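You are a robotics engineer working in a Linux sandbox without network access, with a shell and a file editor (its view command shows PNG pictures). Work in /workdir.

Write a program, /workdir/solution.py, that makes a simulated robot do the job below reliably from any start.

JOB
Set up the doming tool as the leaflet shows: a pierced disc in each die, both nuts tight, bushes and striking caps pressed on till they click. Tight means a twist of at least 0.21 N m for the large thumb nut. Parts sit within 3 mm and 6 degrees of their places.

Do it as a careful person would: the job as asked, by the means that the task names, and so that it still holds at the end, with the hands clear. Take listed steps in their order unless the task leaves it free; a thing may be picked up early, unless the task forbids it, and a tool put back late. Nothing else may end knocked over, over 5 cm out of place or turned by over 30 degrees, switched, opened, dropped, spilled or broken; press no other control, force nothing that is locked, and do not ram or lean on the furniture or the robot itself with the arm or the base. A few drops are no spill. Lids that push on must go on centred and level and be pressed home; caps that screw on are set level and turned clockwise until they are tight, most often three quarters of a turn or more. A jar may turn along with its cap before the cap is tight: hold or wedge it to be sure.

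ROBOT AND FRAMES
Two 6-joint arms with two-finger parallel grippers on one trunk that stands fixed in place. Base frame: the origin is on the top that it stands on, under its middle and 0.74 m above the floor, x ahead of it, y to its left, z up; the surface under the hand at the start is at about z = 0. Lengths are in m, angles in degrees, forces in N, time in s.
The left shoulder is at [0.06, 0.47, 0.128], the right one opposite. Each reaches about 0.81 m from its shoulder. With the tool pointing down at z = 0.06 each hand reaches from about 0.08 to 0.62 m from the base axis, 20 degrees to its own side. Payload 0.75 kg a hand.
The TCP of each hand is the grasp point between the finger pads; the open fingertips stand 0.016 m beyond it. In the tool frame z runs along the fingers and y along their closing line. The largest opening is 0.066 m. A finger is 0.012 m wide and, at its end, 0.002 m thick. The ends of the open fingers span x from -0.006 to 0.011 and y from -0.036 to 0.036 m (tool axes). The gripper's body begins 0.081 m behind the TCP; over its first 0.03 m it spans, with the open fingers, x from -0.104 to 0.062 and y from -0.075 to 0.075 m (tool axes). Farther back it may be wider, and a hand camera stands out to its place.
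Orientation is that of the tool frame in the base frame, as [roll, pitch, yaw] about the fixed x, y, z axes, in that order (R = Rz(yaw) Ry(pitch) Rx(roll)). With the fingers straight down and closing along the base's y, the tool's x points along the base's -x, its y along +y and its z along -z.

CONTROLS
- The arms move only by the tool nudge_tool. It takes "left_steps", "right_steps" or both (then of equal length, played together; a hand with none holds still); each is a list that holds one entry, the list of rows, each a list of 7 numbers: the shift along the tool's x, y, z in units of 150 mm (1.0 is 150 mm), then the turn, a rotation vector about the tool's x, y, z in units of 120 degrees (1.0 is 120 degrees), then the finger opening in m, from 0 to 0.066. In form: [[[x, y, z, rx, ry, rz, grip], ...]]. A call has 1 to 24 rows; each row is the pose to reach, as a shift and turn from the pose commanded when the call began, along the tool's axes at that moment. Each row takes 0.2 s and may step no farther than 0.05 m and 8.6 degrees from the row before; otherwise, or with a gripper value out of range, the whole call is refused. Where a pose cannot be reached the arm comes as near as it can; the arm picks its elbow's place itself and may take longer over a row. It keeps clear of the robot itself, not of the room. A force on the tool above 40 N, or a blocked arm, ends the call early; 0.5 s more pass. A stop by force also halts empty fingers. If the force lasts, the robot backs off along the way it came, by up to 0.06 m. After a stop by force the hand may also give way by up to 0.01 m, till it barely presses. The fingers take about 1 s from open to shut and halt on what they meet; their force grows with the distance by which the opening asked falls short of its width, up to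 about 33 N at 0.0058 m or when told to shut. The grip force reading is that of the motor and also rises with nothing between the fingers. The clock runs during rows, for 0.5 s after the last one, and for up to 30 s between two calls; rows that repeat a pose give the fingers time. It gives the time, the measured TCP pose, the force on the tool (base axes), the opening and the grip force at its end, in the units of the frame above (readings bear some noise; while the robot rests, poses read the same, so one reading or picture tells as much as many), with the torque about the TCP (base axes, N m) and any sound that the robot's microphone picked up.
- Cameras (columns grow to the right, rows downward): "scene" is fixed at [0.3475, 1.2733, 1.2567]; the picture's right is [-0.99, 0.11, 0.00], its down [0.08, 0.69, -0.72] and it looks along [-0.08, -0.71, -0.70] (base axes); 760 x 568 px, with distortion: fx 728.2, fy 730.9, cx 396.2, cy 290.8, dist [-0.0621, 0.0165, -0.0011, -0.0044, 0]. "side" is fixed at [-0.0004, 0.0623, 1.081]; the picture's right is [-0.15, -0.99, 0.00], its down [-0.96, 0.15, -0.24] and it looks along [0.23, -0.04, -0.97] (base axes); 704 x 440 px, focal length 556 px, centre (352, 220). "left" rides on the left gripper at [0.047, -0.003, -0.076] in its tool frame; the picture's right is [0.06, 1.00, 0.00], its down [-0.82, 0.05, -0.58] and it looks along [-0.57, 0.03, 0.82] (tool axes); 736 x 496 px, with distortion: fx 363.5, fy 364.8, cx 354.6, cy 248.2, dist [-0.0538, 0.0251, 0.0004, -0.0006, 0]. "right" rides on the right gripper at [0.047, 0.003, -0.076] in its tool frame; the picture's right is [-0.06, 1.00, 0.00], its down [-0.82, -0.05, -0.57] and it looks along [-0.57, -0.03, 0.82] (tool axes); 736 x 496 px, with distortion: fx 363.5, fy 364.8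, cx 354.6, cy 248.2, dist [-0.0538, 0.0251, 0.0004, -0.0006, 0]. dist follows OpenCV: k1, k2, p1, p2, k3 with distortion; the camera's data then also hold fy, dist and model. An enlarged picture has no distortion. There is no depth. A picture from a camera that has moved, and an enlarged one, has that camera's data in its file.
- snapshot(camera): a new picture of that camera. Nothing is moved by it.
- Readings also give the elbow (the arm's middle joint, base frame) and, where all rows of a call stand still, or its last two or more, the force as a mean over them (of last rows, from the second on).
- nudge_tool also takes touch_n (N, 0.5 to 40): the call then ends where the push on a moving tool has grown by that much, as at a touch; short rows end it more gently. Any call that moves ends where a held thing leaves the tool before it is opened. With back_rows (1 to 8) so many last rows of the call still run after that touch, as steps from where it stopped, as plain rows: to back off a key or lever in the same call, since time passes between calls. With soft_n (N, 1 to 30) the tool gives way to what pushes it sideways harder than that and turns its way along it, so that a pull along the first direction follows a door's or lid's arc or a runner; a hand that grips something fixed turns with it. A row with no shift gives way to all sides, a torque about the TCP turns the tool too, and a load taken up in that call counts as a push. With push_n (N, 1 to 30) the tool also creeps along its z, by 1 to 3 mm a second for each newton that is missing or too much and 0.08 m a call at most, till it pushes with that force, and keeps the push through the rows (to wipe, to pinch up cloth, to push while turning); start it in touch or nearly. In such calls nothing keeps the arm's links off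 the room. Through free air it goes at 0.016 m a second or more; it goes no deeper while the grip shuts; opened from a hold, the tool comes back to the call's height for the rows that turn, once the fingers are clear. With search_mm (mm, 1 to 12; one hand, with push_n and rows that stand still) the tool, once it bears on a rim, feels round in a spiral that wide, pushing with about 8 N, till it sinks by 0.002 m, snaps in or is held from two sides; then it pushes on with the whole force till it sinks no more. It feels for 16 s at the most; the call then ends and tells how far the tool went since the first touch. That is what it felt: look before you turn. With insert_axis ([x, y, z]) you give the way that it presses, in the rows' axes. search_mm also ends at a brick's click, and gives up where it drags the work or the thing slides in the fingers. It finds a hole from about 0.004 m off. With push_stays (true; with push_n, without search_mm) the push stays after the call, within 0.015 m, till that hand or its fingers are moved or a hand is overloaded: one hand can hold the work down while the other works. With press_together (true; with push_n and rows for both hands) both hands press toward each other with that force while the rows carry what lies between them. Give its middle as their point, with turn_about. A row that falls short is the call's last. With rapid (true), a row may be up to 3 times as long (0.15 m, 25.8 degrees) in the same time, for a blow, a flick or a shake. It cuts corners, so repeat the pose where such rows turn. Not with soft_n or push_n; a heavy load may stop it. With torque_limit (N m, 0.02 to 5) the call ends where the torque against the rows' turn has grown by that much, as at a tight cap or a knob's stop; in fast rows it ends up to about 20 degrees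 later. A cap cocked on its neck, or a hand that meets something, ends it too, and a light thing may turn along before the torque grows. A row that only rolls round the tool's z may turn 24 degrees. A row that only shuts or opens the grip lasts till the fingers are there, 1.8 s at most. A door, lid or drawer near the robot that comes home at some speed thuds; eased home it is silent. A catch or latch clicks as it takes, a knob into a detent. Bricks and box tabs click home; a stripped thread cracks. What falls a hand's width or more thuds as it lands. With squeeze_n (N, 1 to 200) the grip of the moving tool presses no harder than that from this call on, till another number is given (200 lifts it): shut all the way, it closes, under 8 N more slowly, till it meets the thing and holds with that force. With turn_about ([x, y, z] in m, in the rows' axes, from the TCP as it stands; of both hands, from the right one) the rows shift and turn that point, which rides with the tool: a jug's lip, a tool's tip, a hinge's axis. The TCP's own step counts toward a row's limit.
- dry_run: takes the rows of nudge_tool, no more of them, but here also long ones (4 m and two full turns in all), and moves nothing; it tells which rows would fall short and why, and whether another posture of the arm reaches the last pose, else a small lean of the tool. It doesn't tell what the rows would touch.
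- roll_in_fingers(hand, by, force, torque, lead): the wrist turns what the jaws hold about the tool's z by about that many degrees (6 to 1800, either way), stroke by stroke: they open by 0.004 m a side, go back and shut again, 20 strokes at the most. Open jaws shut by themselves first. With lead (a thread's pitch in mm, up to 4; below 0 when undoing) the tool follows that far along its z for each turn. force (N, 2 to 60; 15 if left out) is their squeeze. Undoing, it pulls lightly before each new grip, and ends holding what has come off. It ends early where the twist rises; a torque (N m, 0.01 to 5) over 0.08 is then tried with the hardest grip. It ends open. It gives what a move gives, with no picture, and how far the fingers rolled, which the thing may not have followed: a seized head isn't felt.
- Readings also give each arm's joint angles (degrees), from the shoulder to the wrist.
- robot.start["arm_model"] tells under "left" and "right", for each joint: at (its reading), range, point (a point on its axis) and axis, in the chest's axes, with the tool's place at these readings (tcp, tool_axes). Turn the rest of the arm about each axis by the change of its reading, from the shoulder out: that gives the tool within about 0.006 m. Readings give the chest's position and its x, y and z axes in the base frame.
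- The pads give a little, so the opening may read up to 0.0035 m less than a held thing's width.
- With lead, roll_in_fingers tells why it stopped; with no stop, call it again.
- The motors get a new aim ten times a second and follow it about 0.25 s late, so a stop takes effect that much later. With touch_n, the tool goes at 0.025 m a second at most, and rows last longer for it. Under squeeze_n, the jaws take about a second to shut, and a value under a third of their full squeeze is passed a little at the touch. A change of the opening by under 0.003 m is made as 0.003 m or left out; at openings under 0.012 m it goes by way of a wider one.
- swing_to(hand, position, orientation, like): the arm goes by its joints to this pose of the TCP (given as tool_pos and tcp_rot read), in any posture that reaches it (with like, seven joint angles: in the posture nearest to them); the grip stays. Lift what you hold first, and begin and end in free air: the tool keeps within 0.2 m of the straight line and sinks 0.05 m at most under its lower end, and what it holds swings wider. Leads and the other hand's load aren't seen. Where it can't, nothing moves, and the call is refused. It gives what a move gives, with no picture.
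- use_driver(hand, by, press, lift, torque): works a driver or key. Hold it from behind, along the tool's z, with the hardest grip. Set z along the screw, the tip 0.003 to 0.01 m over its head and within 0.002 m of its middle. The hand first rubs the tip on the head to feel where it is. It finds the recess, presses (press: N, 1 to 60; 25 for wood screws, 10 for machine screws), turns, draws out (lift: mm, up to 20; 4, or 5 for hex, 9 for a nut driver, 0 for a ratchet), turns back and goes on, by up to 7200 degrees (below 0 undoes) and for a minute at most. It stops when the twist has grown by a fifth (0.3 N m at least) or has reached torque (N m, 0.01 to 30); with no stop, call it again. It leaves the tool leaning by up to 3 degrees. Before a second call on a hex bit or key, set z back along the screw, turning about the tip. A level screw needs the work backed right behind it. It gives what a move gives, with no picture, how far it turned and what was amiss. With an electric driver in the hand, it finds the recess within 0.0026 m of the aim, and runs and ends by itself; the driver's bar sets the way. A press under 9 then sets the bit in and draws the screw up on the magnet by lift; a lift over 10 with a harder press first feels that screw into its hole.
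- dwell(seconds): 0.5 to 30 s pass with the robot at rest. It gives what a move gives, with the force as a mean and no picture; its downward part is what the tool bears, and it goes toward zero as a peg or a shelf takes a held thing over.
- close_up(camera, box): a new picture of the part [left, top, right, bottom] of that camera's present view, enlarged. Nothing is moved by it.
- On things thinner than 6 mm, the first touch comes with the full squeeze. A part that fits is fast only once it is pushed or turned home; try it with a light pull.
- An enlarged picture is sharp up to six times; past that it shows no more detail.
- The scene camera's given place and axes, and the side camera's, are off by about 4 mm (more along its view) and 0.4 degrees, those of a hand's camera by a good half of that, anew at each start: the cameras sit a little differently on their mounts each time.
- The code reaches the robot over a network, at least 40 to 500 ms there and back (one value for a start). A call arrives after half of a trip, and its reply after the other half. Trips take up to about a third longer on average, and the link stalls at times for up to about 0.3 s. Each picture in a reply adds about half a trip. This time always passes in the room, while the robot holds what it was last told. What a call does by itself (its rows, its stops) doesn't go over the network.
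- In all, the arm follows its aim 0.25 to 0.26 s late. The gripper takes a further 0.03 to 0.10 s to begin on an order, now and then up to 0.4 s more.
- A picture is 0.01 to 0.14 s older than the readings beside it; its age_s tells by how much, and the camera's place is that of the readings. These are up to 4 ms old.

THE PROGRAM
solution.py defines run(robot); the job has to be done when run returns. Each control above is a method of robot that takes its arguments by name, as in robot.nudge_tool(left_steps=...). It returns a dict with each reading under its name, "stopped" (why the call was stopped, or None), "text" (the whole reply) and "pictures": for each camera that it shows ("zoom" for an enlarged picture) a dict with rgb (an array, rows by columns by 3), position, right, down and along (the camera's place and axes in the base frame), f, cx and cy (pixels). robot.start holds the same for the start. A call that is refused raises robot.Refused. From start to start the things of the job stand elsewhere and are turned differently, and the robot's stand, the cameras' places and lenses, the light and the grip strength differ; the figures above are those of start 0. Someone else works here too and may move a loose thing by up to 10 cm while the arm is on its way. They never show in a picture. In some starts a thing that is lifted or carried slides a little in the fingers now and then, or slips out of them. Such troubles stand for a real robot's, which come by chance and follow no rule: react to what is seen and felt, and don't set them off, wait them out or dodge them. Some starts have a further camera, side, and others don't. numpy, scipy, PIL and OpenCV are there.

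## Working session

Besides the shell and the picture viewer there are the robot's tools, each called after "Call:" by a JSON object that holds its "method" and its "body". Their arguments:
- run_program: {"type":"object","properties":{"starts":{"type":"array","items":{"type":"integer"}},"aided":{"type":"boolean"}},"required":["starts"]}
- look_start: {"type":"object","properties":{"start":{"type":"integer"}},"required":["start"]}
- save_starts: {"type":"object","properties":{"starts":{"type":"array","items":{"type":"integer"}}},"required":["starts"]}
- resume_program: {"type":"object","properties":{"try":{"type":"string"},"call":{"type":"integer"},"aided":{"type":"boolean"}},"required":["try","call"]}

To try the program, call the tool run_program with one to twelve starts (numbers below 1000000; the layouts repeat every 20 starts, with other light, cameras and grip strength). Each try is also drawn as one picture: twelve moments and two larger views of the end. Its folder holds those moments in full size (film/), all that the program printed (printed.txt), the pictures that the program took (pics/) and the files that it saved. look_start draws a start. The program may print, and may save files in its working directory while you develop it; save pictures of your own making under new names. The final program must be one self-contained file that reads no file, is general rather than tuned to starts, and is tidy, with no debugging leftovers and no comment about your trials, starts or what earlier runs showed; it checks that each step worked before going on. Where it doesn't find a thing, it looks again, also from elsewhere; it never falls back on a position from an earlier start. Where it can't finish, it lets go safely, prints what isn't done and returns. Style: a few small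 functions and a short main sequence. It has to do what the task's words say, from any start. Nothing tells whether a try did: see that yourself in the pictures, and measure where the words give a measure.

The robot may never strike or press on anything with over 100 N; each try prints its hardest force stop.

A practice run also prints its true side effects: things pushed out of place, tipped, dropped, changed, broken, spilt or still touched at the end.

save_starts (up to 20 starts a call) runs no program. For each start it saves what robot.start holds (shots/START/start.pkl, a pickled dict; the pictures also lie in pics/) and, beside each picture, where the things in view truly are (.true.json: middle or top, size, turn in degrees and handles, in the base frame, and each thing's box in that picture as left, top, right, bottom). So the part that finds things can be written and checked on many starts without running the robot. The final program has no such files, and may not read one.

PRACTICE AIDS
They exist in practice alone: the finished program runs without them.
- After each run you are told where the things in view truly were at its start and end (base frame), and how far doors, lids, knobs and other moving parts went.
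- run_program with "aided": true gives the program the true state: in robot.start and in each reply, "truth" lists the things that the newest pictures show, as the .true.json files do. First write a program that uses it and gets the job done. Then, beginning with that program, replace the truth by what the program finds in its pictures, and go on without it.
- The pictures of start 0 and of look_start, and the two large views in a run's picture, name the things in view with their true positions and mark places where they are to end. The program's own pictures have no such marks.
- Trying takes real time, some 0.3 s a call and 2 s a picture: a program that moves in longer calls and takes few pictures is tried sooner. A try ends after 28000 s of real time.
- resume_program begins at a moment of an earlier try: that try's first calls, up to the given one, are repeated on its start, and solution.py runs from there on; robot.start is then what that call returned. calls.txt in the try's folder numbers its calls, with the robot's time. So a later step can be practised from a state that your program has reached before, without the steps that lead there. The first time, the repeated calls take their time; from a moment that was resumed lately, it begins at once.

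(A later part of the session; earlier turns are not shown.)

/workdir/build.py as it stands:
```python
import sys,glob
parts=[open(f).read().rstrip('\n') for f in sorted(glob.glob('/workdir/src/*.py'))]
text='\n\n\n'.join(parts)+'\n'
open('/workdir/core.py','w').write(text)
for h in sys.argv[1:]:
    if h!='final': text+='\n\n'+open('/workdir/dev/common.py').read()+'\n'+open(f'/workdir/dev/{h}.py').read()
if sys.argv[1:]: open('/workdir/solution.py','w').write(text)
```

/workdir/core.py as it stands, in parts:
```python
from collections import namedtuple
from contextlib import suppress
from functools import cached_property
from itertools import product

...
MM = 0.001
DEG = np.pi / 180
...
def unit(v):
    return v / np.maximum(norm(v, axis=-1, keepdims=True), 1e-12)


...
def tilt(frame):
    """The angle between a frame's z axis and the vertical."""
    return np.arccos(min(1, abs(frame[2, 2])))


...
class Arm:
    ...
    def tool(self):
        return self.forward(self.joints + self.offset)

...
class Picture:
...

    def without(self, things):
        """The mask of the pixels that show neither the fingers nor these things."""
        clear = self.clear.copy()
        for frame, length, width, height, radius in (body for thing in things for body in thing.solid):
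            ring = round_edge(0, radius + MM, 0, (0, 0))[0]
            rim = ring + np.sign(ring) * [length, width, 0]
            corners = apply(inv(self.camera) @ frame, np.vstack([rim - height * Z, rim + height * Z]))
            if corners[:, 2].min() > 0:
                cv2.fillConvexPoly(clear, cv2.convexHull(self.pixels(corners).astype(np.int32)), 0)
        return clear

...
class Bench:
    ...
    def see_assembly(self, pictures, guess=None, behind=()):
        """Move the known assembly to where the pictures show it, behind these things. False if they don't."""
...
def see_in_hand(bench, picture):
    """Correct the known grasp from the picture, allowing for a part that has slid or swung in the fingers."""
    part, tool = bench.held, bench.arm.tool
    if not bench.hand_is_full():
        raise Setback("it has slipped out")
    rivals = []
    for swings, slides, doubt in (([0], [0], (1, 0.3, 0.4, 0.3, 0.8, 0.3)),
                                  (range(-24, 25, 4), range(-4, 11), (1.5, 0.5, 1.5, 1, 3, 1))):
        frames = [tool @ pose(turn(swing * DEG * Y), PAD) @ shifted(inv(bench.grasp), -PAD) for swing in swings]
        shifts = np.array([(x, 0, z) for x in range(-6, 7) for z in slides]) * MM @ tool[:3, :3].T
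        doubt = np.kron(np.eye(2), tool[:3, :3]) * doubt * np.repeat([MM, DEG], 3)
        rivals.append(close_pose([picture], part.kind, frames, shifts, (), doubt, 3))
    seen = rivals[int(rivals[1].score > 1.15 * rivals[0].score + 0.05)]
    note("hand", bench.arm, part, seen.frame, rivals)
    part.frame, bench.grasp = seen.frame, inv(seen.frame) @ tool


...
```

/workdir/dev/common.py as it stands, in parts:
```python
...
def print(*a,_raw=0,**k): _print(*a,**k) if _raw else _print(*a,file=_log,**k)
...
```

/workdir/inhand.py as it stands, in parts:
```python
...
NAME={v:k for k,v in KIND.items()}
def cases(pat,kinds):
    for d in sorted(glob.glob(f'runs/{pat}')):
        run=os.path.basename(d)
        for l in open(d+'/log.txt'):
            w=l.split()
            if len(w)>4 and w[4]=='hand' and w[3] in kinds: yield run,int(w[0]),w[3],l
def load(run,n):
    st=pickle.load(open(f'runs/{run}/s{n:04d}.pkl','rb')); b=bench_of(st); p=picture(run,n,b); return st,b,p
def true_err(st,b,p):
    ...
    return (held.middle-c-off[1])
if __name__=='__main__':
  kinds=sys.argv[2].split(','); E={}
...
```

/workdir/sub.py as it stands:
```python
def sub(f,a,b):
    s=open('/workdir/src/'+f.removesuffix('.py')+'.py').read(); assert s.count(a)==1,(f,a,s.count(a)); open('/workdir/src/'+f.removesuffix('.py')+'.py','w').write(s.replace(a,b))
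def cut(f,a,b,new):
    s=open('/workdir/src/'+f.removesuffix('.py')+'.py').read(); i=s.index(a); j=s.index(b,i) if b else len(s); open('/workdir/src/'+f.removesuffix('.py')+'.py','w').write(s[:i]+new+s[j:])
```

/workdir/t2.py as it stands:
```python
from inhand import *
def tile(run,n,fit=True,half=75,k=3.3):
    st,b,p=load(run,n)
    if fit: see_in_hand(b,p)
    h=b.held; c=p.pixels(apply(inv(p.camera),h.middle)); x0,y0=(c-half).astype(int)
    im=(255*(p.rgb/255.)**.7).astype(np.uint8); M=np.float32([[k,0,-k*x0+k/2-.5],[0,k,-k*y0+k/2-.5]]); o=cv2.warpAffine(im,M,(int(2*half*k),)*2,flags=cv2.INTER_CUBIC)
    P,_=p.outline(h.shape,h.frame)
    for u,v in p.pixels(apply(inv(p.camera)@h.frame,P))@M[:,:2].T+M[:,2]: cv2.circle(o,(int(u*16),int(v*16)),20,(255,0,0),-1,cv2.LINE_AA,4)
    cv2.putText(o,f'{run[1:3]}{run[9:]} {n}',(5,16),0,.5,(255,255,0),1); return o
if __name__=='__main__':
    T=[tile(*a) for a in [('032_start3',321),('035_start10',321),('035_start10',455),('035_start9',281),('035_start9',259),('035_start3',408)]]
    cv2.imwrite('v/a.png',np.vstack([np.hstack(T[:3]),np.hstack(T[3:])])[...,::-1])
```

View /workdir/v/a.png

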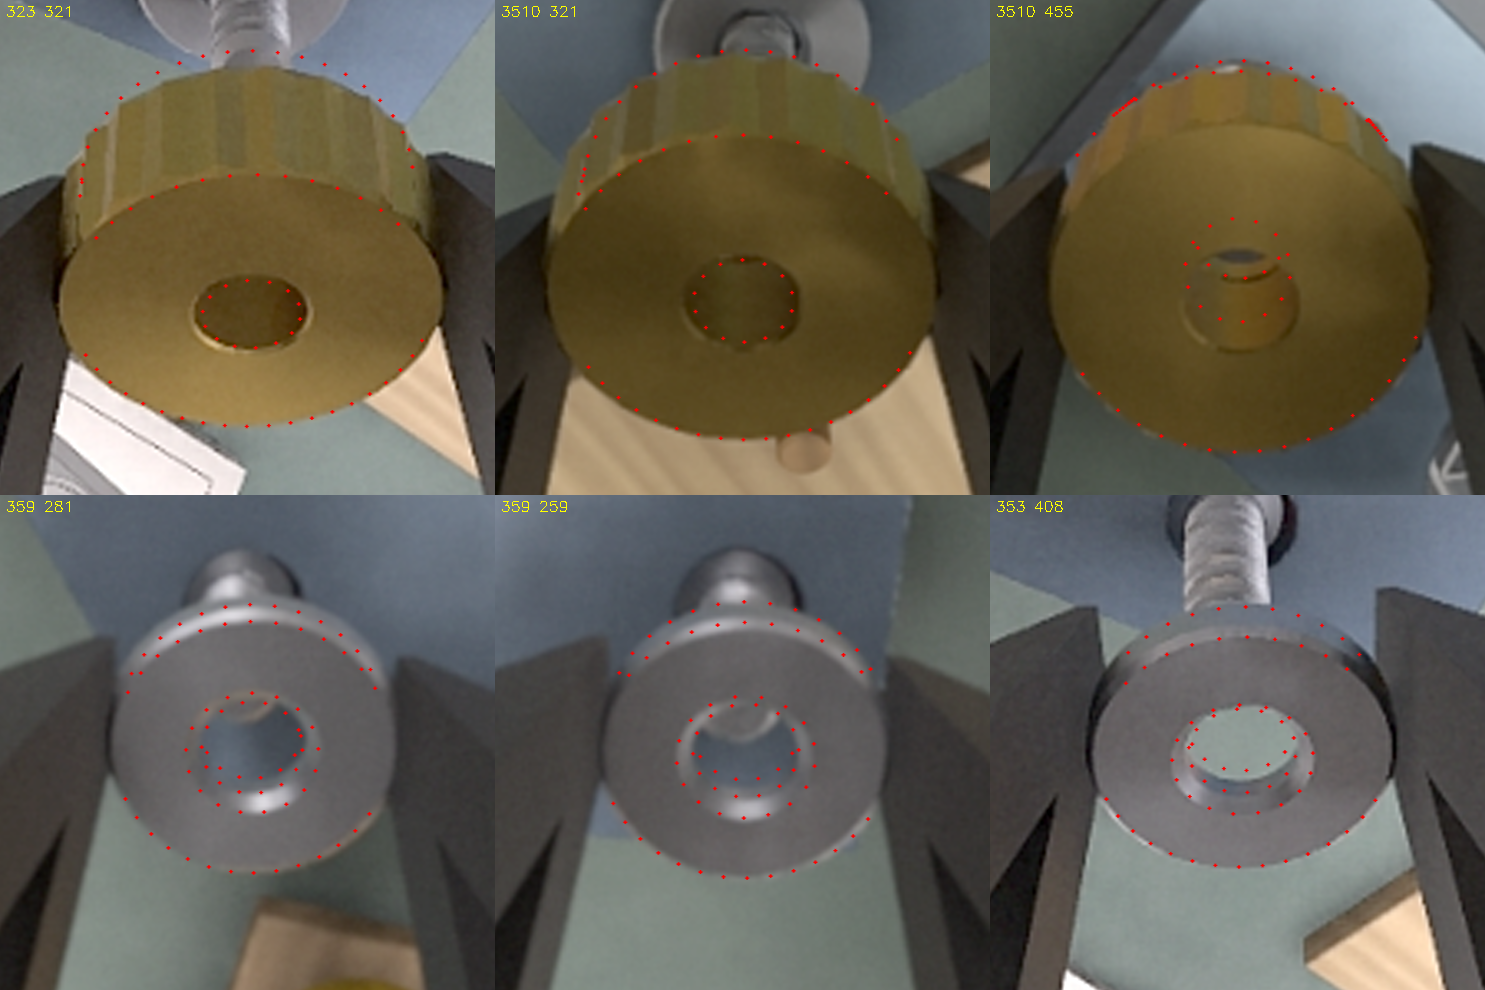

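```bash
cd /workdir && python3 - <<'E'
from sub import *
sub('10_geometry','from contextlib import suppress\n','from contextlib import suppress\nfrom copy import copy\n')
sub('40_vision','''    def without(self, things):''','''    def unmasked(self):
        """This picture for what lies between the fingers, and so can't be hidden by them."""
        picture = copy(self)
        picture.clear = np.pad(np.ones_like(self.clear[4:-4, 4:-4]), 4)
        vars(picture).pop("edge_tensor", None)
        return picture

    def without(self, things):''')
sub('80_handle','''    part, tool = bench.held, bench.arm.tool
    if not bench''','''    part, tool, picture = bench.held, bench.arm.tool, picture.unmasked()
    if not bench''')
s=open('inhand.py').read()
s=s[:s.index("if __name__")]+'''
def evaluate(pat,kinds,show=True,keep=None):
  E={}; prev=None
  for run,n,kind,l in cases(pat,kinds):
    st,b,p=load(run,n)
    log=open(f'runs/{run}/log.txt').read().split('\\n'); grip=max(int(x.split()[0]) for x in log if ' grip ' in x and int(x.split()[0])<n)
    if prev and prev[0]==(run,grip):
        spin=np.arctan2(b.grasp[1,1],b.grasp[0,1])-np.arctan2(prev[1][1,1],prev[1][0,1]); b.grasp=prev[1]; prev[2]+=1
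    else: prev=[(run,grip),None,0]
    g0=prev[1]=b.grasp
    if prev[2]>4: continue
    try: see_in_hand(b,p)
    except Setback: continue
    prev[1]=b.grasp
    if norm((b.held.middle-b.assembly[0].middle)[:2])>0.115: continue
    b.see_assembly([p]); e=true_err(st,b,p)
    if e is None: continue
    if kind=='punch': e=e-2.4*MM*Z
    R=b.arm.tool[:3,:3]; h=unit(np.cross(R[:,1],Z)); h*=np.sign(h@R[:,0]); e=np.array([e@h,e@R[:,1],e[2]])/MM
    tt=min((t for t in st['truth'] if t['name']==NAME[kind]),key=lambda t:norm(t['centre']-b.held.middle))['tilt']; te=tilt(b.held.frame)/DEG-min(tt,180-tt)
    E.setdefault(kind,[]).append(np.r_[e,te])
    if keep is not None: keep.append((run,n,b,p,e))
    if show and (norm(e[:2])>2.2 or abs(e[2])>3 or abs(te)>3): print(run[1:3]+run[9:],n,b.arm.side[0],kind,'err',e.round(1),'%.0f'%te,'tool %.0f'%(tilt(b.arm.tool)/DEG),'foot',(inv(b.grasp)[:3,3]/MM).round(1),'moved',((inv(b.grasp)-inv(g0))[:3,3]/MM).round(1))
  for k,e in E.items(): e=np.array(e); print(k,len(e),'median',np.median(e,0).round(2),'mad',(1.48*np.median(abs(e-np.median(e,0)),0)).round(2),'rms',np.sqrt((e**2).mean(0)).round(2))
if __name__=='__main__': evaluate(sys.argv[1],sys.argv[2].split(','))
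'''
open('inhand.py','w').write(s)
E
python3 build.py; (python3 inhand.py '03[25]*' nut,cap,die,disc > /tmp/a.txt 2>&1 & python3 inhand.py '03[25]*' washer,sleeve,punch,bush > /tmp/b.txt 2>&1; wait); cat /tmp/a.txt /tmp/b.txt | cut -c1-150 | tail -70
```

```text
321 305 l nut err [-0.  -0.3  0.3] 16 tool 1 foot [ 3.3 -0.  19. ] moved [-0.8 -0.   0.4]
321 308 l nut err [0.5 0.2 0.3] -17 tool 16 foot [ 3.5 -0.  18.7] moved [ 0.1 -0.  -0.3]
321 763 r cap err [-1.  -2.5 -1.1] -2 tool 10 foot [ 4.6  0.1 20.4] moved [-0.3  0.1  1. ]
3213 335 r nut err [-3.1  0.1 -3.9] 6 tool 1 foot [ 1.1 -0.2 21.8] moved [-4.3 -0.2 -1.3]
3213 337 r nut err [-3.4 -0.2 -3.5] -1 tool 3 foot [ 1.2 -0.3 21.8] moved [ 0.1 -0.  -0. ]
3213 451 r nut err [-2.4 -0.3 -1.3] 0 tool 20 foot [ 6.8 -0.1 20.1] moved [-1.4 -0.1 -0.3]
322 423 l nut err [-1.3 -1.8 -1. ] 1 tool 10 foot [ 5.5  0.1 19.6] moved [ 0.1  0.  -0.1]
3510 452 r nut err [-0.3 -0.3  0.1] 16 tool 1 foot [-0.1  0.  19. ] moved [-3.3  0.  -0.2]
3510 455 r nut err [ 1.2 -0.8  0.4] -15 tool 16 foot [ 0.1 -0.1 18.7] moved [ 0.2 -0.2 -0.3]
3511 415 l nut err [-1.8  0.3 -3.5] -3 tool 17 foot [ 1.   0.4 22.1] moved [ 0.   0.2 -0.4]
3511 437 r nut err [ 0.1 -1.1  0. ] 19 tool 0 foot [ 2.5  0.1 19. ] moved [-1.8  0.1 -0.3]
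3511 439 r nut err [ 0.1 -0.4 -0.3] 18 tool 1 foot [ 2.5  0.1 19. ] moved [-0.  0.  0.]
354 444 l nut err [ 1.7  1.8 -1.9] -1 tool 31 foot [-1.3  0.  18.6] moved [ 0.1  0.  -0.2]
356 565 r nut err [ 0.6  0.4 -0.2] 17 tool 0 foot [ 0.3  0.1 21.1] moved [-3.5  0.1  1. ]
356 568 r nut err [ 0.8  0.7 -0. ] 4 tool 7 foot [ 0.3  0.1 21.2] moved [-0.  0.  0.]
358 85 l disc err [-1.2 -1.3 -1.6] 4 tool 10 foot [4.9 0.3 8.8] moved [ 0.2  0.3 -5.4]
359 90 l disc err [-1.6  0.2 -2.4] -10 tool 10 foot [ 3.7  0.3 14. ] moved [-0.3  0.3 -0.2]
359 92 l disc err [-1.3 -0.  -1.6] -5 tool 5 foot [ 3.4  0.4 13.7] moved [-0.3  0.1 -0.3]
359 114 l disc err [-1.2 -0.1 -5.7] -9 tool 10 foot [ 4.2  1.1 13. ] moved [ 0.5  1.1 -0.4]
die 49 median [-0.06  0.19 -0.02  0.32] mad [0.63 0.71 0.49 0.33] rms [0.59 0.64 0.57 0.64]
disc 53 median [-0.42 -0.18  0.12 -0.07] mad [0.63 0.5  0.69 0.75] rms [0.83 0.51 1.11 2.17]
nut 57 median [-0.49 -0.03 -0.42  0.48] mad [0.92 0.44 0.96 1.42] rms [1.17 0.63 1.27 6.14]
cap 20 median [-0.43 -0.12 -1.44 -0.12] mad [0.81 0.75 0.32 1.07] rms [0.8  0.92 1.38 0.86]
321 196 r sleeve err [-0.5  2.4  1.6] 1 tool 50 foot [-14.8  -0.   22.5] moved [ 1.2 -0.  -2.8]
321 198 r sleeve err [-0.9  2.5  1.1] -1 tool 49 foot [-14.8  -0.   22.5] moved [ 0. -0.  0.]
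321 656 r punch err [-0.3 -2.3  1.5] -0 tool 9 foot [ 5.9  1.1 54.3] moved [ 0.  -0.1  0. ]
3213 212 r sleeve err [ 3.1 -0.3  3.1] 0 tool 0 foot [ 2.6 -0.  35.5] moved [-0.9 -0.   1.1]
3213 214 r sleeve err [2.5 0.2 2.2] -0 tool 1 foot [ 2.5 -0.1 36.2] moved [-0.1 -0.   0.6]
323 128 r sleeve err [-0.6  2.3 -0.3] 0 tool 1 foot [ 2.7 -0.2 34. ] moved [-0.5 -0.2  1. ]
323 161 l sleeve err [-0.  -1.3  3.4] -0 tool 41 foot [-13.7  -0.1  28.3] moved [-0.6 -0.1 -0.2]
323 163 l sleeve err [-0.8 -1.5  3.3] -0 tool 39 foot [-13.6  -0.1  28.2] moved [ 0.1  0.1 -0.1]
323 174 l sleeve err [-1.1 -1.   5.1] -2 tool 38 foot [-14.6   0.3  25. ] moved [-1.1  0.3 -3.2]
323 176 l sleeve err [-1.2 -1.6  4.3] -1 tool 44 foot [-14.5   0.3  25.1] moved [0.1 0.  0.1]
323 190 l sleeve err [-0.5 -1.5  4.7] 0 tool 44 foot [-14.3   0.2  25.3] moved [ 0.3 -0.1  0.2]
3511 637 r punch err [ 2.4 -0.7  1.1] -0 tool 50 foot [43.5 -1.2 38.3] moved [ 4.  -1.2 -0.3]
353 157 l sleeve err [-0.7 -2.1  3.1] 0 tool 40 foot [-14.   -0.1  28.5] moved [-0.4 -0.1  0.4]
353 159 l sleeve err [-0.7 -1.7  3.9] -0 tool 39 foot [-14.   -0.1  28.6] moved [0.  0.1 0. ]
353 172 l sleeve err [-0.3 -1.9  3.6] -2 tool 38 foot [-13.5   0.2  28. ] moved [ 0.4  0.2 -0.6]
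353 174 l sleeve err [-0.3 -1.9  4.1] -2 tool 39 foot [-13.5   0.3  27.9] moved [-0.   0.1 -0.1]
353 187 l sleeve err [-1.  -1.7  4.1] -2 tool 38 foot [-13.5   0.2  28.1] moved [ 0.  -0.1  0.1]
354 265 r washer err [-0.1 -0.2  1.4] 5 tool 10 foot [ 5.4  0.1 12. ] moved [ 2.4  0.1 -0.7]
354 267 r washer err [ 0.4 -0.4  1. ] 5 tool 10 foot [ 5.4  0.1 12. ] moved [ 0. -0. -0.]
354 291 l washer err [ 1.5  1.  -3.1] 3 tool 20 foot [ 2.2  0.1 15.9] moved [-1.   0.1  2.6]
354 293 l washer err [ 0.3  0.7 -2. ] 4 tool 16 foot [ 2.2  0.1 15.7] moved [ 0.1 -0.  -0.2]
359 135 l sleeve err [2.2 0.9 0.7] 0 tool 0 foot [ 3.3 -0.1 35.6] moved [-0.5 -0.1  0.7]
359 137 l sleeve err [2.2 1.9 1.6] 1 tool 0 foot [ 3.3 -0.1 35.8] moved [ 0.  -0.   0.2]
359 184 l sleeve err [ 0.2 -1.3  4.5] 0 tool 10 foot [-2.5 -0.  34.7] moved [-1.2 -0.   0.3]
359 186 l sleeve err [ 0.7 -1.4  3.6] 0 tool 10 foot [-2.4 -0.  35.1] moved [0.1 0.  0.4]
359 279 l washer err [ 1.3 -0.7  3.2] -1 tool 0 foot [ 3.2 -0.2 12.4] moved [-0.3 -0.2  0.3]
sleeve 61 median [0.11 0.12 1.18 0.11] mad [0.99 1.33 1.27 0.9 ] rms [1.02 1.21 2.12 0.85]
washer 48 median [-0.38 -0.18 -0.4   0.12] mad [1.03 0.43 1.46 0.78] rms [0.91 0.63 1.38 1.48]
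bush 22 median [ 0.48 -0.09  0.89  0.13] mad [0.61 0.85 0.41 0.82] rms [0.63 0.78 0.98 0.57]
punch 53 median [-0.04 -0.26  0.35 -0.29] mad [0.69 0.72 0.69 0.68] rms [0.76 0.85 0.86 0.77]
```

```bash
cd /workdir && sed -i 's/P,_=p.outline(h.shape,h.frame)/P,_=p.unmasked().outline(h.shape,h.frame)/' t2.py && cat > t3.py <<'E'
from t2 import *
T=[tile(*a) for a in [('035_start11',437),('035_start6',565),('032_start13',335),('035_start4',291),('035_start9',279),('035_start4',265)]]
cv2.imwrite('v/a.png',np.vstack([np.hstack(T[:3]),np.hstack(T[3:])])[...,::-1])
E
python3 t3.py; python3 - <<'E'
import json,glob
for f in glob.glob('/workdir/shots/[0-5]/pics/000_side.true.json'):
    for t in json.load(open(f)):
        if isinstance(t,dict) and t.get('name') in('large thumb nut','thick washer','post sleeve'): print(t['name'][-6:],t['size'],t['tilt'],end='; ')
E
```

```text
(no output)
```

```bash
cd /workdir && ls && wc -l src/*.py && cat t3.py
```

```text
__pycache__
build.py
core.py
core0.py
dev
devlib.py
fitbase.py
inhand.py
kin.py
lg.sh
m.py
m2.py
old
ortho.py
pics
rp.py
runs
seg.sh
sheet.py
shots
solution.py
src
start0
sub.py
t0.py
t1.py
t10.py
t2.py
t3.py
t4.py
t5.py
t6.py
t7.py
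t8.py
t9.py
tp.py
tq.py
truth.py
v
x1.py
x2.py
xlib.py
   61 src/10_geometry.py
  180 src/20_arm.py
  198 src/30_shapes.py
  177 src/40_vision.py
  144 src/50_calibrate.py
  188 src/60_find.py
  164 src/70_bench.py
  118 src/75_plan.py
  177 src/80_handle.py
  103 src/85_fasten.py
  126 src/90_main.py
 1636 total
from t2 import *
T=[tile(*a) for a in [('035_start11',437),('035_start6',565),('032_start13',335),('035_start4',291),('035_start9',279),('035_start4',265)]]
cv2.imwrite('v/a.png',np.vstack([np.hstack(T[:3]),np.hstack(T[3:])])[...,::-1])
```

View /workdir/v/a.png

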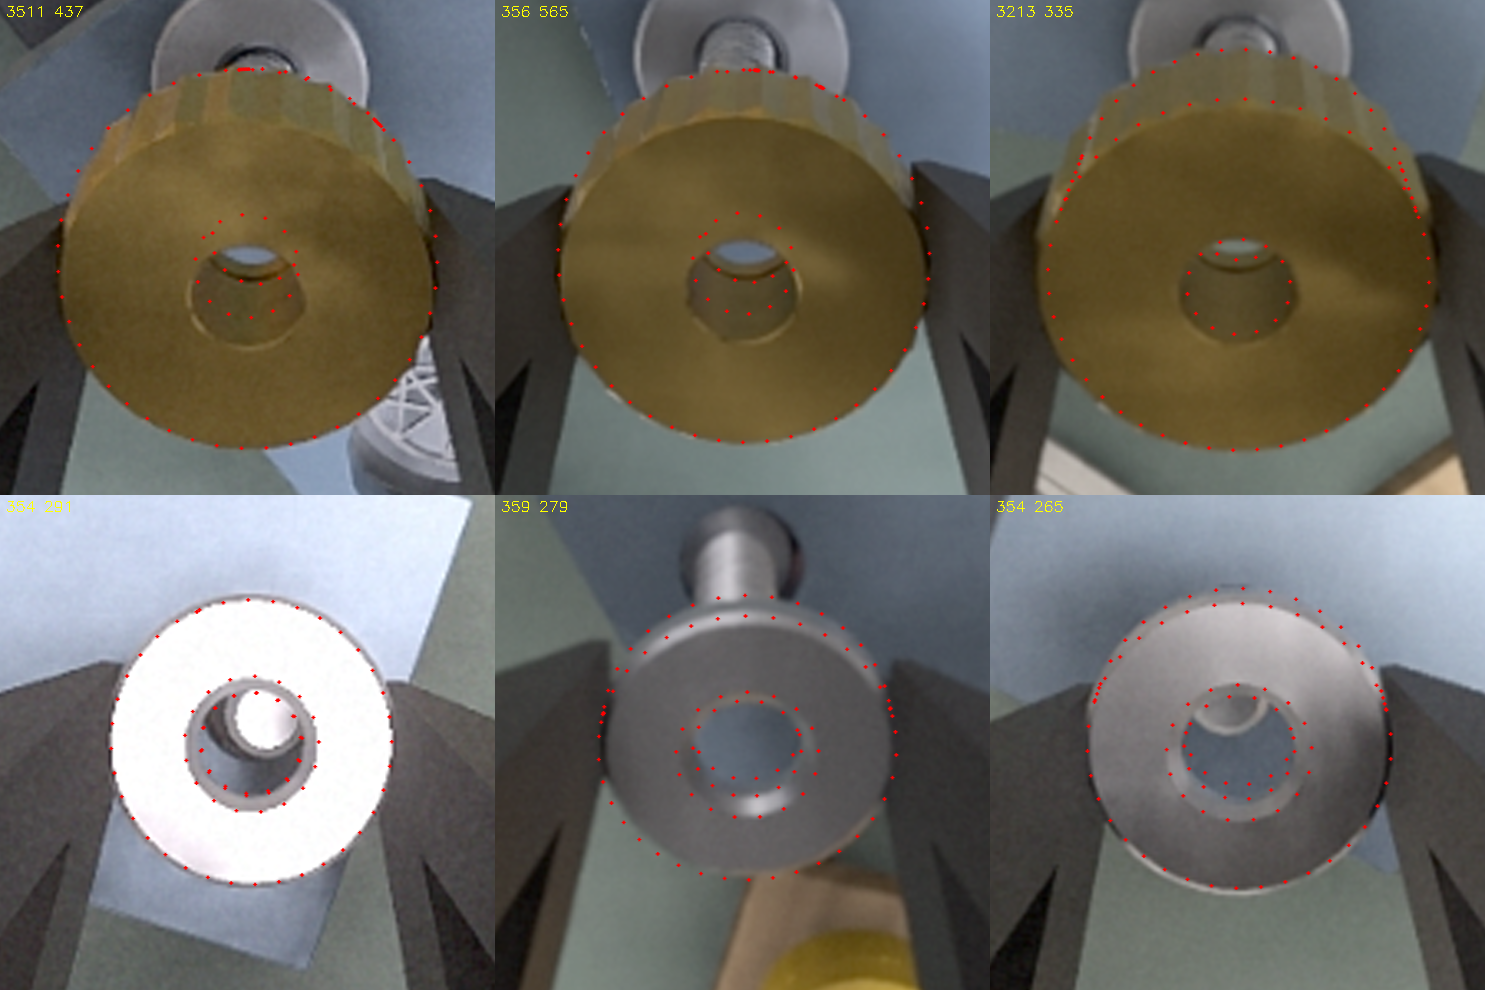

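```bash
cd /workdir && cat src/10_geometry.py src/20_arm.py src/30_shapes.py
```

```text
from collections import namedtuple
from contextlib import suppress
from copy import copy
from functools import cached_property
from itertools import product

import cv2
import numpy as np
from numpy.linalg import inv, norm
from scipy.ndimage import gaussian_filter, maximum_filter
from scipy.spatial.transform import Rotation

MM = 0.001
DEG = np.pi / 180
X, Y, Z = np.eye(3)
ORIGIN = np.zeros(3)
LEVEL = np.eye(3)


# ---------------------------------------------------------------- geometry

def unit(v):
    return v / np.maximum(norm(v, axis=-1, keepdims=True), 1e-12)


def turn(vector):
    """Rotation matrix of a rotation vector (or of an array of them)."""
    return Rotation.from_rotvec(vector).as_matrix()


def turn_vector(rotation):
    return Rotation.from_matrix(rotation).as_rotvec()


def pose(rotation=LEVEL, position=ORIGIN):
    result = np.eye(4)
    result[:3, :3], result[:3, 3] = rotation, position
    return result


def apply(frame, points):
    return points @ frame[:3, :3].T + frame[:3, 3]


def shifted(frame, offset):
    return pose(position=offset) @ frame


def nudged(frame, twist):
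    """The frame shifted by twist[:3] and turned about its own origin by twist[3:]."""
    return pose(turn(twist[3:]) @ frame[:3, :3], frame[:3, 3] + twist[:3])


def tilt(frame):
    """The angle between a frame's z axis and the vertical."""
    return np.arccos(min(1, abs(frame[2, 2])))


def hand_axes(heading, pitch=0.0):
    """Fingers down, hand camera looking toward `heading`, tips swung that way by `pitch`."""
    return turn(heading * Z) @ turn((np.pi - pitch) * Y)
# ---------------------------------------------------------------- arms

UPPER_ARM, FOREARM, HAND_LENGTH = np.array([0.05955, 0, 0.3]), 0.3, 0.2
JOINT_LOW = np.array([-170, -100, 27, -150, 15, -166]) * DEG
JOINT_HIGH = np.array([170, 66, 172, 150, 120, 166]) * DEG
STIFFNESS = np.array([43, 252, 249, 10.4, 37, 10.4])
SLACK = np.array([0.31, 0.12, 0.46, 0.13, 0.12, 0.3]) * DEG
STRETCHED = 55 * DEG
WIDE_OPEN = 0.066


class Setback(Exception):
    """A step went wrong in a way that calls for a new look and a new try."""


class Arm:
    """One arm. Poses are true ones: `offset` holds what the joints truly have beyond their readings."""

    def __init__(self, robot, side):
        self.robot, self.side, self.sign = robot, side, 1 if side == "left" else -1
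        self.shoulder = np.add(robot.start["arm_model"][side]["point"][1], robot.start["chest position"])
        self.offset = np.zeros(6)
        self.grip, self.load, self.heard = WIDE_OPEN, 0, ""
        self.take(robot.start)
        self.forget_aim()
        self.given_mount = inv(self.forward(self.joints)) @ camera_pose(robot.start["pictures"][side])
        self.mount = self.given_mount

    def frames(self, q):
        """Axis and place of each joint, and the tool's pose."""
        rotation, place, axes, places = LEVEL, self.shoulder, [], []
        links = ORIGIN, UPPER_ARM, FOREARM * X, ORIGIN, ORIGIN, HAND_LENGTH * X
        turns = turn(np.array([Z, Y, Y, X, Y, X]) * (q - [0, 0, np.pi / 2, 0, 0, 0])[:, None])
        for axis, step, link in zip((Z, Y, Y, X, Y, X), turns, links):
            axes.append(rotation @ axis)
            places.append(place)
            rotation = rotation @ step
            place = place + rotation @ link
        return np.array(axes), np.array(places), pose(rotation @ [Z, Y, -X], place)

    def forward(self, q):
        return self.frames(q)[2]

    def inverse(self, tool):
        """Joint angles for a tool pose, elbow up; the arm is stretched out where it can't reach."""
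        wrist = tool[:3, 3] - HAND_LENGTH * tool[:3, 2] - self.shoulder
        upper, span = norm(UPPER_ARM), norm(wrist)
        corner = np.arccos(np.clip((span ** 2 - upper ** 2 - FOREARM ** 2) / (2 * upper * FOREARM), -1, 1))
        rise = np.arcsin(wrist[2] / span) + np.arctan2(FOREARM * np.sin(corner), upper + FOREARM * np.cos(corner))
        bend, azimuth = np.arctan2(UPPER_ARM[0], UPPER_ARM[2]), np.arctan2(wrist[1], wrist[0])
        w = (turn(azimuth * Z) @ turn((corner - rise) * Y)).T @ tool[:3, :3] @ [-Z, Y, X]
        return np.array([azimuth, np.pi / 2 - rise - bend, corner + bend, np.arctan2(w[1, 0], -w[2, 0]),
                         np.arccos(np.clip(w[0, 0], -1, 1)), np.arctan2(w[0, 1], w[0, 2])])

    def margin(self, tool):
        """How far the joints are from the ends of their useful range at this pose."""
        q = self.inverse(tool)
        return min((q - JOINT_LOW).min(), (JOINT_HIGH - q).min())

    def sag(self, q, push=ORIGIN):
        """How far the aim must lead the joints to bear the arm's weight and load, and to give this push."""
        axes, places, tool = self.frames(q)
        torque, push = np.zeros(6), push + self.load * Z
        for joints, point, force in ((2, places[2], 5.2 * Z), (3, places[3], 4.0 * Z),
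                                     (6, apply(tool, np.array([0, 0, -0.13])), 4.5 * Z), (6, tool[:3, 3], push)):
            torque[:joints] += (axes * np.cross(point - places, force)).sum(1)[:joints]
        return torque / STIFFNESS

    def take(self, reply):
        axes = Rotation.from_euler("xyz", reply[self.side + "_tcp_rot"], degrees=True).as_matrix()
        self.joints = self.inverse(pose(axes, reply[self.side + "_tool_pos"]))
        self.opening, self.stopped = reply[self.side + "_opening"], reply.get("stopped") or ""
        self.force, self.torque = np.array(reply[self.side + "_ft_force"]), np.array(reply[self.side + "_torque"])
        self.heard += str(reply.get("heard", ""))

    def forget_aim(self):
        """Guess the motors' aim anew, after the robot has moved it by itself."""
        self.aim = self.joints + self.sag(self.joints)

    @property
    def tool(self):
        return self.forward(self.joints + self.offset)

    def path(self, start, goal, step):
        """Joint readings along a straight line, with the wrist turning the way its joints allow."""
        q0, q1 = self.inverse(start), self.inverse(goal)
        swing = max(abs(q1 - q0)[3:].max(), norm(turn_vector(goal[:3, :3] @ start[:3, :3].T)))
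        count = int(max(norm(goal[:3, 3] - start[:3, 3]) / step, swing / (7 * DEG))) + 1
        return [self.inverse(pose(self.forward(q0 + t * (q1 - q0))[:3, :3], (1 - t) * start[:3, 3] + t * goal[:3, 3]))
                - self.offset for t in np.arange(1, count + 1) / count]

    def slack(self, q):
        """How far the aim must lead each joint to overcome its friction."""
        return SLACK + abs(self.sag(q)) * [0, 0.49, 0, 0, 0, 0]

    def move(self, *goals, step=0.04, push=ORIGIN, free=True):
        """Go through these poses, leading each joint by its sag and friction."""
        aims, before, last, start = [], self.joints, self.joints, self.tool
        lead = np.clip((self.aim - before - self.sag(before)) / self.slack(before), -1, 1)
        for goal in goals:
            for q in self.path(start, goal, step):
                moving = abs(q - last) > 0.04 * DEG
                lead, last = np.where(moving, np.sign(q - last), lead), np.where(moving, q, last)
                aims.append(q + self.sag(q, push) + lead * self.slack(q))
            start = goal
        self.send(aims + aims[-1:])
        if free:
            resting, slack = self.joints + self.sag(self.joints), self.slack(self.joints)
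            slid = lead * (self.joints - before) > 0.15 * DEG
            self.aim += 0.6 * slid * (resting + lead * slack - self.aim)
            self.aim = np.clip(self.aim, resting - slack, resting + slack)

    def creep(self, place, point=ORIGIN, free=True):
        """Lower a point that rides with the tool to a place. The wrist, which has least friction, steers sideways."""
        q = self.inverse(shifted(self.tool, min(0, (place - apply(self.tool, point))[2]) * Z))
        axes, places, tool = self.frames(q)
        levers = np.cross(axes, apply(tool, point) - places)[3:5, :2]
        q[3:5] += np.linalg.solve(levers @ levers.T + 1e-4 * np.eye(2), levers @ (place - apply(tool, point))[:2])
        self.move(self.forward(q), step=0.004, free=free)

    def settle(self, place, point=ORIGIN, tolerance=0.7 * MM):
        """Creep till the point is that near to the place."""
        for _ in range(4):
            self.creep(place, point)
            error = apply(self.tool, point) - place
            if norm(error[:2]) < tolerance and error[2] < tolerance:
                break

    def look(self):
        reply = self.robot.snapshot(camera=self.side)
        self.heard += str(reply.get("heard", ""))
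        return Picture(self, reply["pictures"][self.side])

    def send(self, aims, patience=4, **options):
        """Play joint aims as rows of nudge_tool. Stretched out, the arm's own friction can stop it: then go on."""
        rows = [self.aim]
        for aim in aims:
            change = inv(self.forward(rows[-1])) @ self.forward(aim)
            count = int(max(norm(change[:3, 3]) / 0.047, norm(turn_vector(change[:3, :3])) / (8.2 * DEG))) + 1
            rows += list(np.linspace(rows[-1], aim, count + 1)[1:])
        batch, back = rows[1:25], inv(self.forward(self.aim))
        steps = [back @ self.forward(aim) for aim in batch]
        steps = [np.r_[s[:3, 3] / 0.15, turn_vector(s[:3, :3]) / (120 * DEG), self.grip].tolist() for s in steps]
        try:
            self.play(steps, batch[-1], **options)
            rest = rows[25:]
        except Setback:
            if not patience or "force" not in self.stopped or self.joints[2] > STRETCHED:
                raise
            rest, patience = rows[norm(np.array(batch) - self.aim, axis=1).argmin() + 1:], patience - 1
        if rest:
            self.send(rest, patience, **options)

    def play(self, steps, aim, **options):
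        self.take(self.robot.nudge_tool(**{self.side + "_steps": [steps]}, **options))
        self.aim = aim.copy()
        if self.stopped:
            self.forget_aim()
            if "torque grew" not in self.stopped:
                raise Setback(self.stopped)

    def roll(self, angle, step=22 * DEG, **options):
        """Turn the last joint alone."""
        angles = np.linspace(0, angle, int(abs(angle) / step) + 2)[1:]
        steps = [[0, 0, 0, 0, 0, each / (120 * DEG), self.grip] for each in angles]
        self.play(steps, self.aim + angle * np.eye(6)[5], **options)

    def bear_down(self, force):
        """Press straight down by this much more."""
        change = self.sag(self.joints, -force * Z) - self.sag(self.joints)
        self.send([self.aim + share * change for share in (0.4, 0.7, 1, 1)])

    def set_grip(self, opening, squeeze=200):
        self.grip = float(np.clip(opening, 0, WIDE_OPEN))
        self.send([self.aim], squeeze_n=squeeze)


def camera_pose(picture):
    axes = np.array([picture["right"], picture["down"], picture["along"]]).T
    return pose(turn(turn_vector(axes)), picture["position"])
# ---------------------------------------------------------------- shapes

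class Shape:
    """Turned solids on upright axes, with an optional block and loose lines. Sizes are given in mm."""

    def __init__(self, *profiles, at=(0,), block=None, holes=(), lines=()):
        self.block = None if block is None else np.array([[-block[0] / 2, -block[1] / 2, 0],
                                                          [block[0] / 2, block[1] / 2, block[2]]]) * MM
        self.holes = np.array(holes) * MM
        edges, walls = [straight_edge(*np.array(line) * MM, ORIGIN) for line in lines], []
        for profile, x in zip(profiles, np.array(at) * MM):
            corners = np.array(profile) * MM
            sides = np.roll(corners, -1, 0) - corners
            outward = unit(sides[:, ::-1] * [1, -1])
            walls += [(x, *corner, side[0], side[1] or 1e-5) for corner, side in zip(corners, sides)]
            edges += [round_edge(x, *corner, normal)
                      for corner, normal in zip(corners, unit(outward + np.roll(outward, 1, 0))) if corner[0]]
        if block:
            corners = self.block[1] * [[1, 1, 1], [-1, 1, 1], [-1, -1, 1], [1, -1, 1]]
            for a, b in zip(corners, np.roll(corners, 1, 0)):
                out = unit((a + b) * [1, 1, 0])
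                edges += [straight_edge(a, b, out + Z), straight_edge(a * [1, 1, 0], b * [1, 1, 0], out - Z)]
            edges += [round_edge(x, r, self.block[1, 2], (-1, 1)) for x, r in self.holes]
        self.walls = np.reshape(walls, (-1, 5))
        self.edges = np.concatenate(edges, axis=1)
        low, high = self.edges[0].min(0), self.edges[0].max(0)
        self.height, self.radius = high[2], high[1]
        self.middle, self.extent = (low + high) / 2, norm(high - low) / 2
        if block:
            self.flesh = self.edges[0] * [0.9, 0.9, 0] + self.height * Z
        elif profiles:
            core = (corners + corners.mean(0)) / 2
            self.flesh = np.vstack([round_edge(0, r, z, (0, 0))[0, ::3] for r, z in core])

    def outline(self, eye):
        """Points and directions of the edges and silhouettes that face an eye at this place."""
        edges = [self.edges]
        for x, r, z, _, rise in self.walls[(self.walls[:, 4] > 3 * MM) & (self.walls[:, 3] == 0)]:
            spread = np.arccos(min(1, r / np.hypot(eye[0] - x, eye[1])))
            for angle in np.arctan2(eye[1], eye[0] - x) + np.array([spread, -spread]):
                out = np.array([np.cos(angle), np.sin(angle), 0])
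                edges.append(straight_edge(x * X + r * out + z * Z, x * X + r * out + (z + rise) * Z, out))
        points, tangents, normals = np.concatenate(edges, axis=1)
        seen = ~self.hides(eye, points + 0.15 * MM * normals)
        return points[seen], tangents[seen]

    def hides(self, eye, points):
        """Which of these points the solid hides from the eye."""
        ray = eye - points
        x, r, z, widen, rise = self.walls.T[:, :, None]
        dx, dy, dz = points[:, 0] - x, points[:, 1], points[:, 2] - z
        here, rate = r + widen / rise * dz, widen / rise * ray[:, 2]
        a, b = ray[:, 0] ** 2 + ray[:, 1] ** 2 - rate ** 2, ray[:, 0] * dx + ray[:, 1] * dy - rate * here
        with np.errstate(all="ignore"):
            t = (np.sqrt(b * b - a * (dx * dx + dy * dy - here * here)) * [[[1]], [[-1]]] - b) / a
            covered = ((t > 0) & (t < 1) & (abs((dz + t * ray[:, 2]) / rise - 0.5) < 0.5)).any((0, 1))
            if self.block is not None:
                t = (self.block[:, None] - points) / ray
                ends = np.array([np.maximum(t.min(0).max(1), 0), np.minimum(t.max(0).min(1), 1)])
                inside, spots = ends[0] < ends[1], (points + ends[..., None] * ray)[..., :2]
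                for x, r in self.holes:
                    inside &= norm(spots - [x, 0], axis=-1).max(0) > r
                covered |= inside
        return covered


def straight_edge(a, b, normal):
    count = int(np.clip(norm(b - a) / (2 * MM), 3, 50))
    points = a + (b - a) * (np.arange(count)[:, None] + 0.5) / count
    return np.array(np.broadcast_arrays(points, unit(b - a), unit(normal)))


def round_edge(x, r, z, normal):
    angle = np.linspace(0, 2 * np.pi, int(np.clip(np.pi * r / MM, 14, 64)), endpoint=False)
    out = np.c_[np.cos(angle), np.sin(angle), 0 * angle]
    return np.array([x * X + r * out + z * Z, np.cross(Z, out), normal[0] * out + normal[1] * Z])


def tube(inner, outer, top, bottom=0):
    return [(inner, bottom), (outer, bottom), (outer, top), (inner, top)]


def disc_bars():
    """The ends of a disc's bars: six knots in a ring, each tied to the middle and to four points of the rim."""
    knots = np.array([(-0.5, 11.7), (10.4, 3.9), (11.1, -6.2), (-0.9, -12.4), (-9.6, -5), (-10.6, 5)])
    angles = np.array([138.5, 102.4, 78.2, 42.6, 15.4, 347.1, 322, 284.9, 261.8, 220, 195, 162.6]) * DEG
    rim = 19.4 * np.c_[np.cos(angles), np.sin(angles)]
    return np.array([(knot, end) for i, knot in enumerate(knots)
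                     for end in (knots[i - 1], (0, 0), *np.roll(rim, -2 * i, 0)[:4])])


def bar_edges(bars):
    return [[(*(a + share * (b - a) + side * unit(b - a)[::-1] * [1, -1]), 0.45) for share in (0.15, 0.9)]
            for a, b in bars if b.any() for side in (0.5, -0.5)]


BARS = disc_bars()
RING = [(28.8, 17.2), (34.1, 17.2), (34.1, 23.5), (30.3, 23.5), (28.8, 21)]
POST = [(0, 17.2), (6, 17.2), (6, 67), (4, 67), (4, 90), (3, 91), (0, 91)]
SHAPES = {
    "left board": Shape(block=(250, 220, 9)),
    "right board": Shape(block=(250, 240, 9)),
    "bolster": Shape(RING, RING, POST, POST, at=(36, -36, 98, -98), block=(239.5, 79.2, 17.2)),
    "plate": Shape(block=(228, 57.7, 10), holes=((36, 22.3), (-36, 22.3), (98, 6.3), (-98, 6.3))),
    "die": Shape([(0, 0), (27.9, 0), (27.9, 30), (23, 30), (21.1, 28.3), (18.6, 28.3), (0, 20)]),
    "disc": Shape(tube(19.2, 20.45, 0.9)),
    "sleeve": Shape(tube(6.3, 11.7, 41.6)),
    "washer": Shape([(4.3, 0), (11.7, 0), (11.7, 4), (5.6, 4), (4.3, 2.8)]),
    "nut": Shape(tube(4, 14.7, 15)),
    "bush": Shape([(18.5, 0), (21.8, 0), (21.8, 9.2), (26.4, 9.2), (26.4, 21.7), (20.4, 21.7), (18.5, 19.7)]),
    "punch": Shape([(0, 0), (18.05, 5), (18.05, 61.3), (8, 61.7), (8, 68.1), (6.4, 69.7), (0, 69.7)]),
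    "cap": Shape([(0, 0), (19, 0), (19, 15.6), (0, 19)]),
    "holder": Shape(tube(18.4, 24.8, 22.6)),
    "disc stand": Shape(tube(0, 11, 14)),
    "washer stand": Shape(tube(0, 7, 10)),
    "sleeve peg": Shape(tube(0, 5, 15)),
    "nut peg": Shape(tube(0, 3, 8)),
}
LATTICE = Shape(tube(19.2, 20.45, 0.9), lines=bar_edges(BARS))
FINGER_EDGE = np.array([[15, 17, -17.2], [8.78, 0.14, 16.8], [-1.13, -0.16, 16], [-13, 3.25, -15]])
FINGER_SHADOWS = (np.array([*FINGER_EDGE, [19.5, 29, -41], [0, 60, -45], [-40, 60, -45], [-28.5, 7.6, -55]]),
                  np.array([[32.5, 5, -52], [32.5, 70, -52], [5, 10, -60], [5, 70, -60]]))


def both_fingers(points, opening):
    """Points given for one finger in mm from its inner face, placed on both fingers at this opening."""
    one = points + [0, opening / MM / 2, 0]
    return one, one * [1, -1, 1]


class Thing:
    def __init__(self, kind, frame):
        self.kind, self.shape, self.frame = kind, SHAPES[kind], frame

    @property
    def middle(self):
        return apply(self.frame, self.shape.middle)

    @property
    def lowest(self):
        return apply(self.frame, self.shape.edges[0])[:, 2].min()

    @property
    def either_way_up(self):
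        return [self.frame, self.frame @ pose(turn(np.pi * X), self.shape.height * Z)]

    @property
    def solid(self):
        """Bodies that enclose it: (frame at the middle, half length, half width, half height, corner radius)."""
        shape, bodies = self.shape, []
        if shape.block is not None:
            bodies.append((shape.block.mean(0), *(shape.block[1] - shape.block.mean(0)), 0))
        for x, r, z, widen, rise in shape.walls[(shape.walls[:, 4] > 0.5 * MM) & (shape.walls[:, 3] >= 0)]:
            bodies.append(([x, 0, z + rise / 2], 0, 0, rise / 2, r + widen))
        return [(self.frame @ pose(position=middle), *sizes) for middle, *sizes in bodies]


class Group:
    """Several things seen as one rigid shape, in the frame of the first."""

    def __init__(self, things):
        self.members = [Thing(thing.kind, inv(things[0].frame) @ thing.frame) for thing in things]
        self.middle = things[0].shape.middle

    def outline(self, eye):
        edges = []
        for member in self.members:
            points, tangents = member.shape.outline(apply(inv(member.frame), eye))
            points = apply(member.frame, points)
            seen = ~hidden(eye, points, [other for other in self.members if other is not member])
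            edges.append([points[seen], tangents[seen] @ member.frame[:3, :3].T])
        return np.concatenate(edges, axis=1)


def hidden(eye, points, things):
    """Which of these points the things hide from the eye."""
    rays, result = unit(points - eye), np.zeros(len(points), bool)
    for thing in things:
        toward = thing.middle - eye
        near = ~result & ((rays @ toward) ** 2 > toward @ toward - thing.shape.extent ** 2)
        if near.any():
            back = inv(thing.frame)
            result[near] = thing.shape.hides(apply(back, eye), apply(back, points[near] - 2 * MM * rays[near]))
    return result


def distance(points, bodies):
    """Distance from each point to the nearest of these bodies; below zero inside one."""
    nearest = np.full(points.shape[:-1], np.inf)
    for frame, length, width, height, radius in bodies:
        local = abs((points - frame[:3, 3]) @ frame[:3, :3]) - [length, width, height]
        side = corner_distance(local[..., 0], local[..., 1]) - radius
        nearest = np.minimum(nearest, corner_distance(side, local[..., 2]))
    return nearest


def corner_distance(a, b):
    return np.hypot(np.maximum(a, 0), np.maximum(b, 0)) + np.minimum(np.maximum(a, b), 0)
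```

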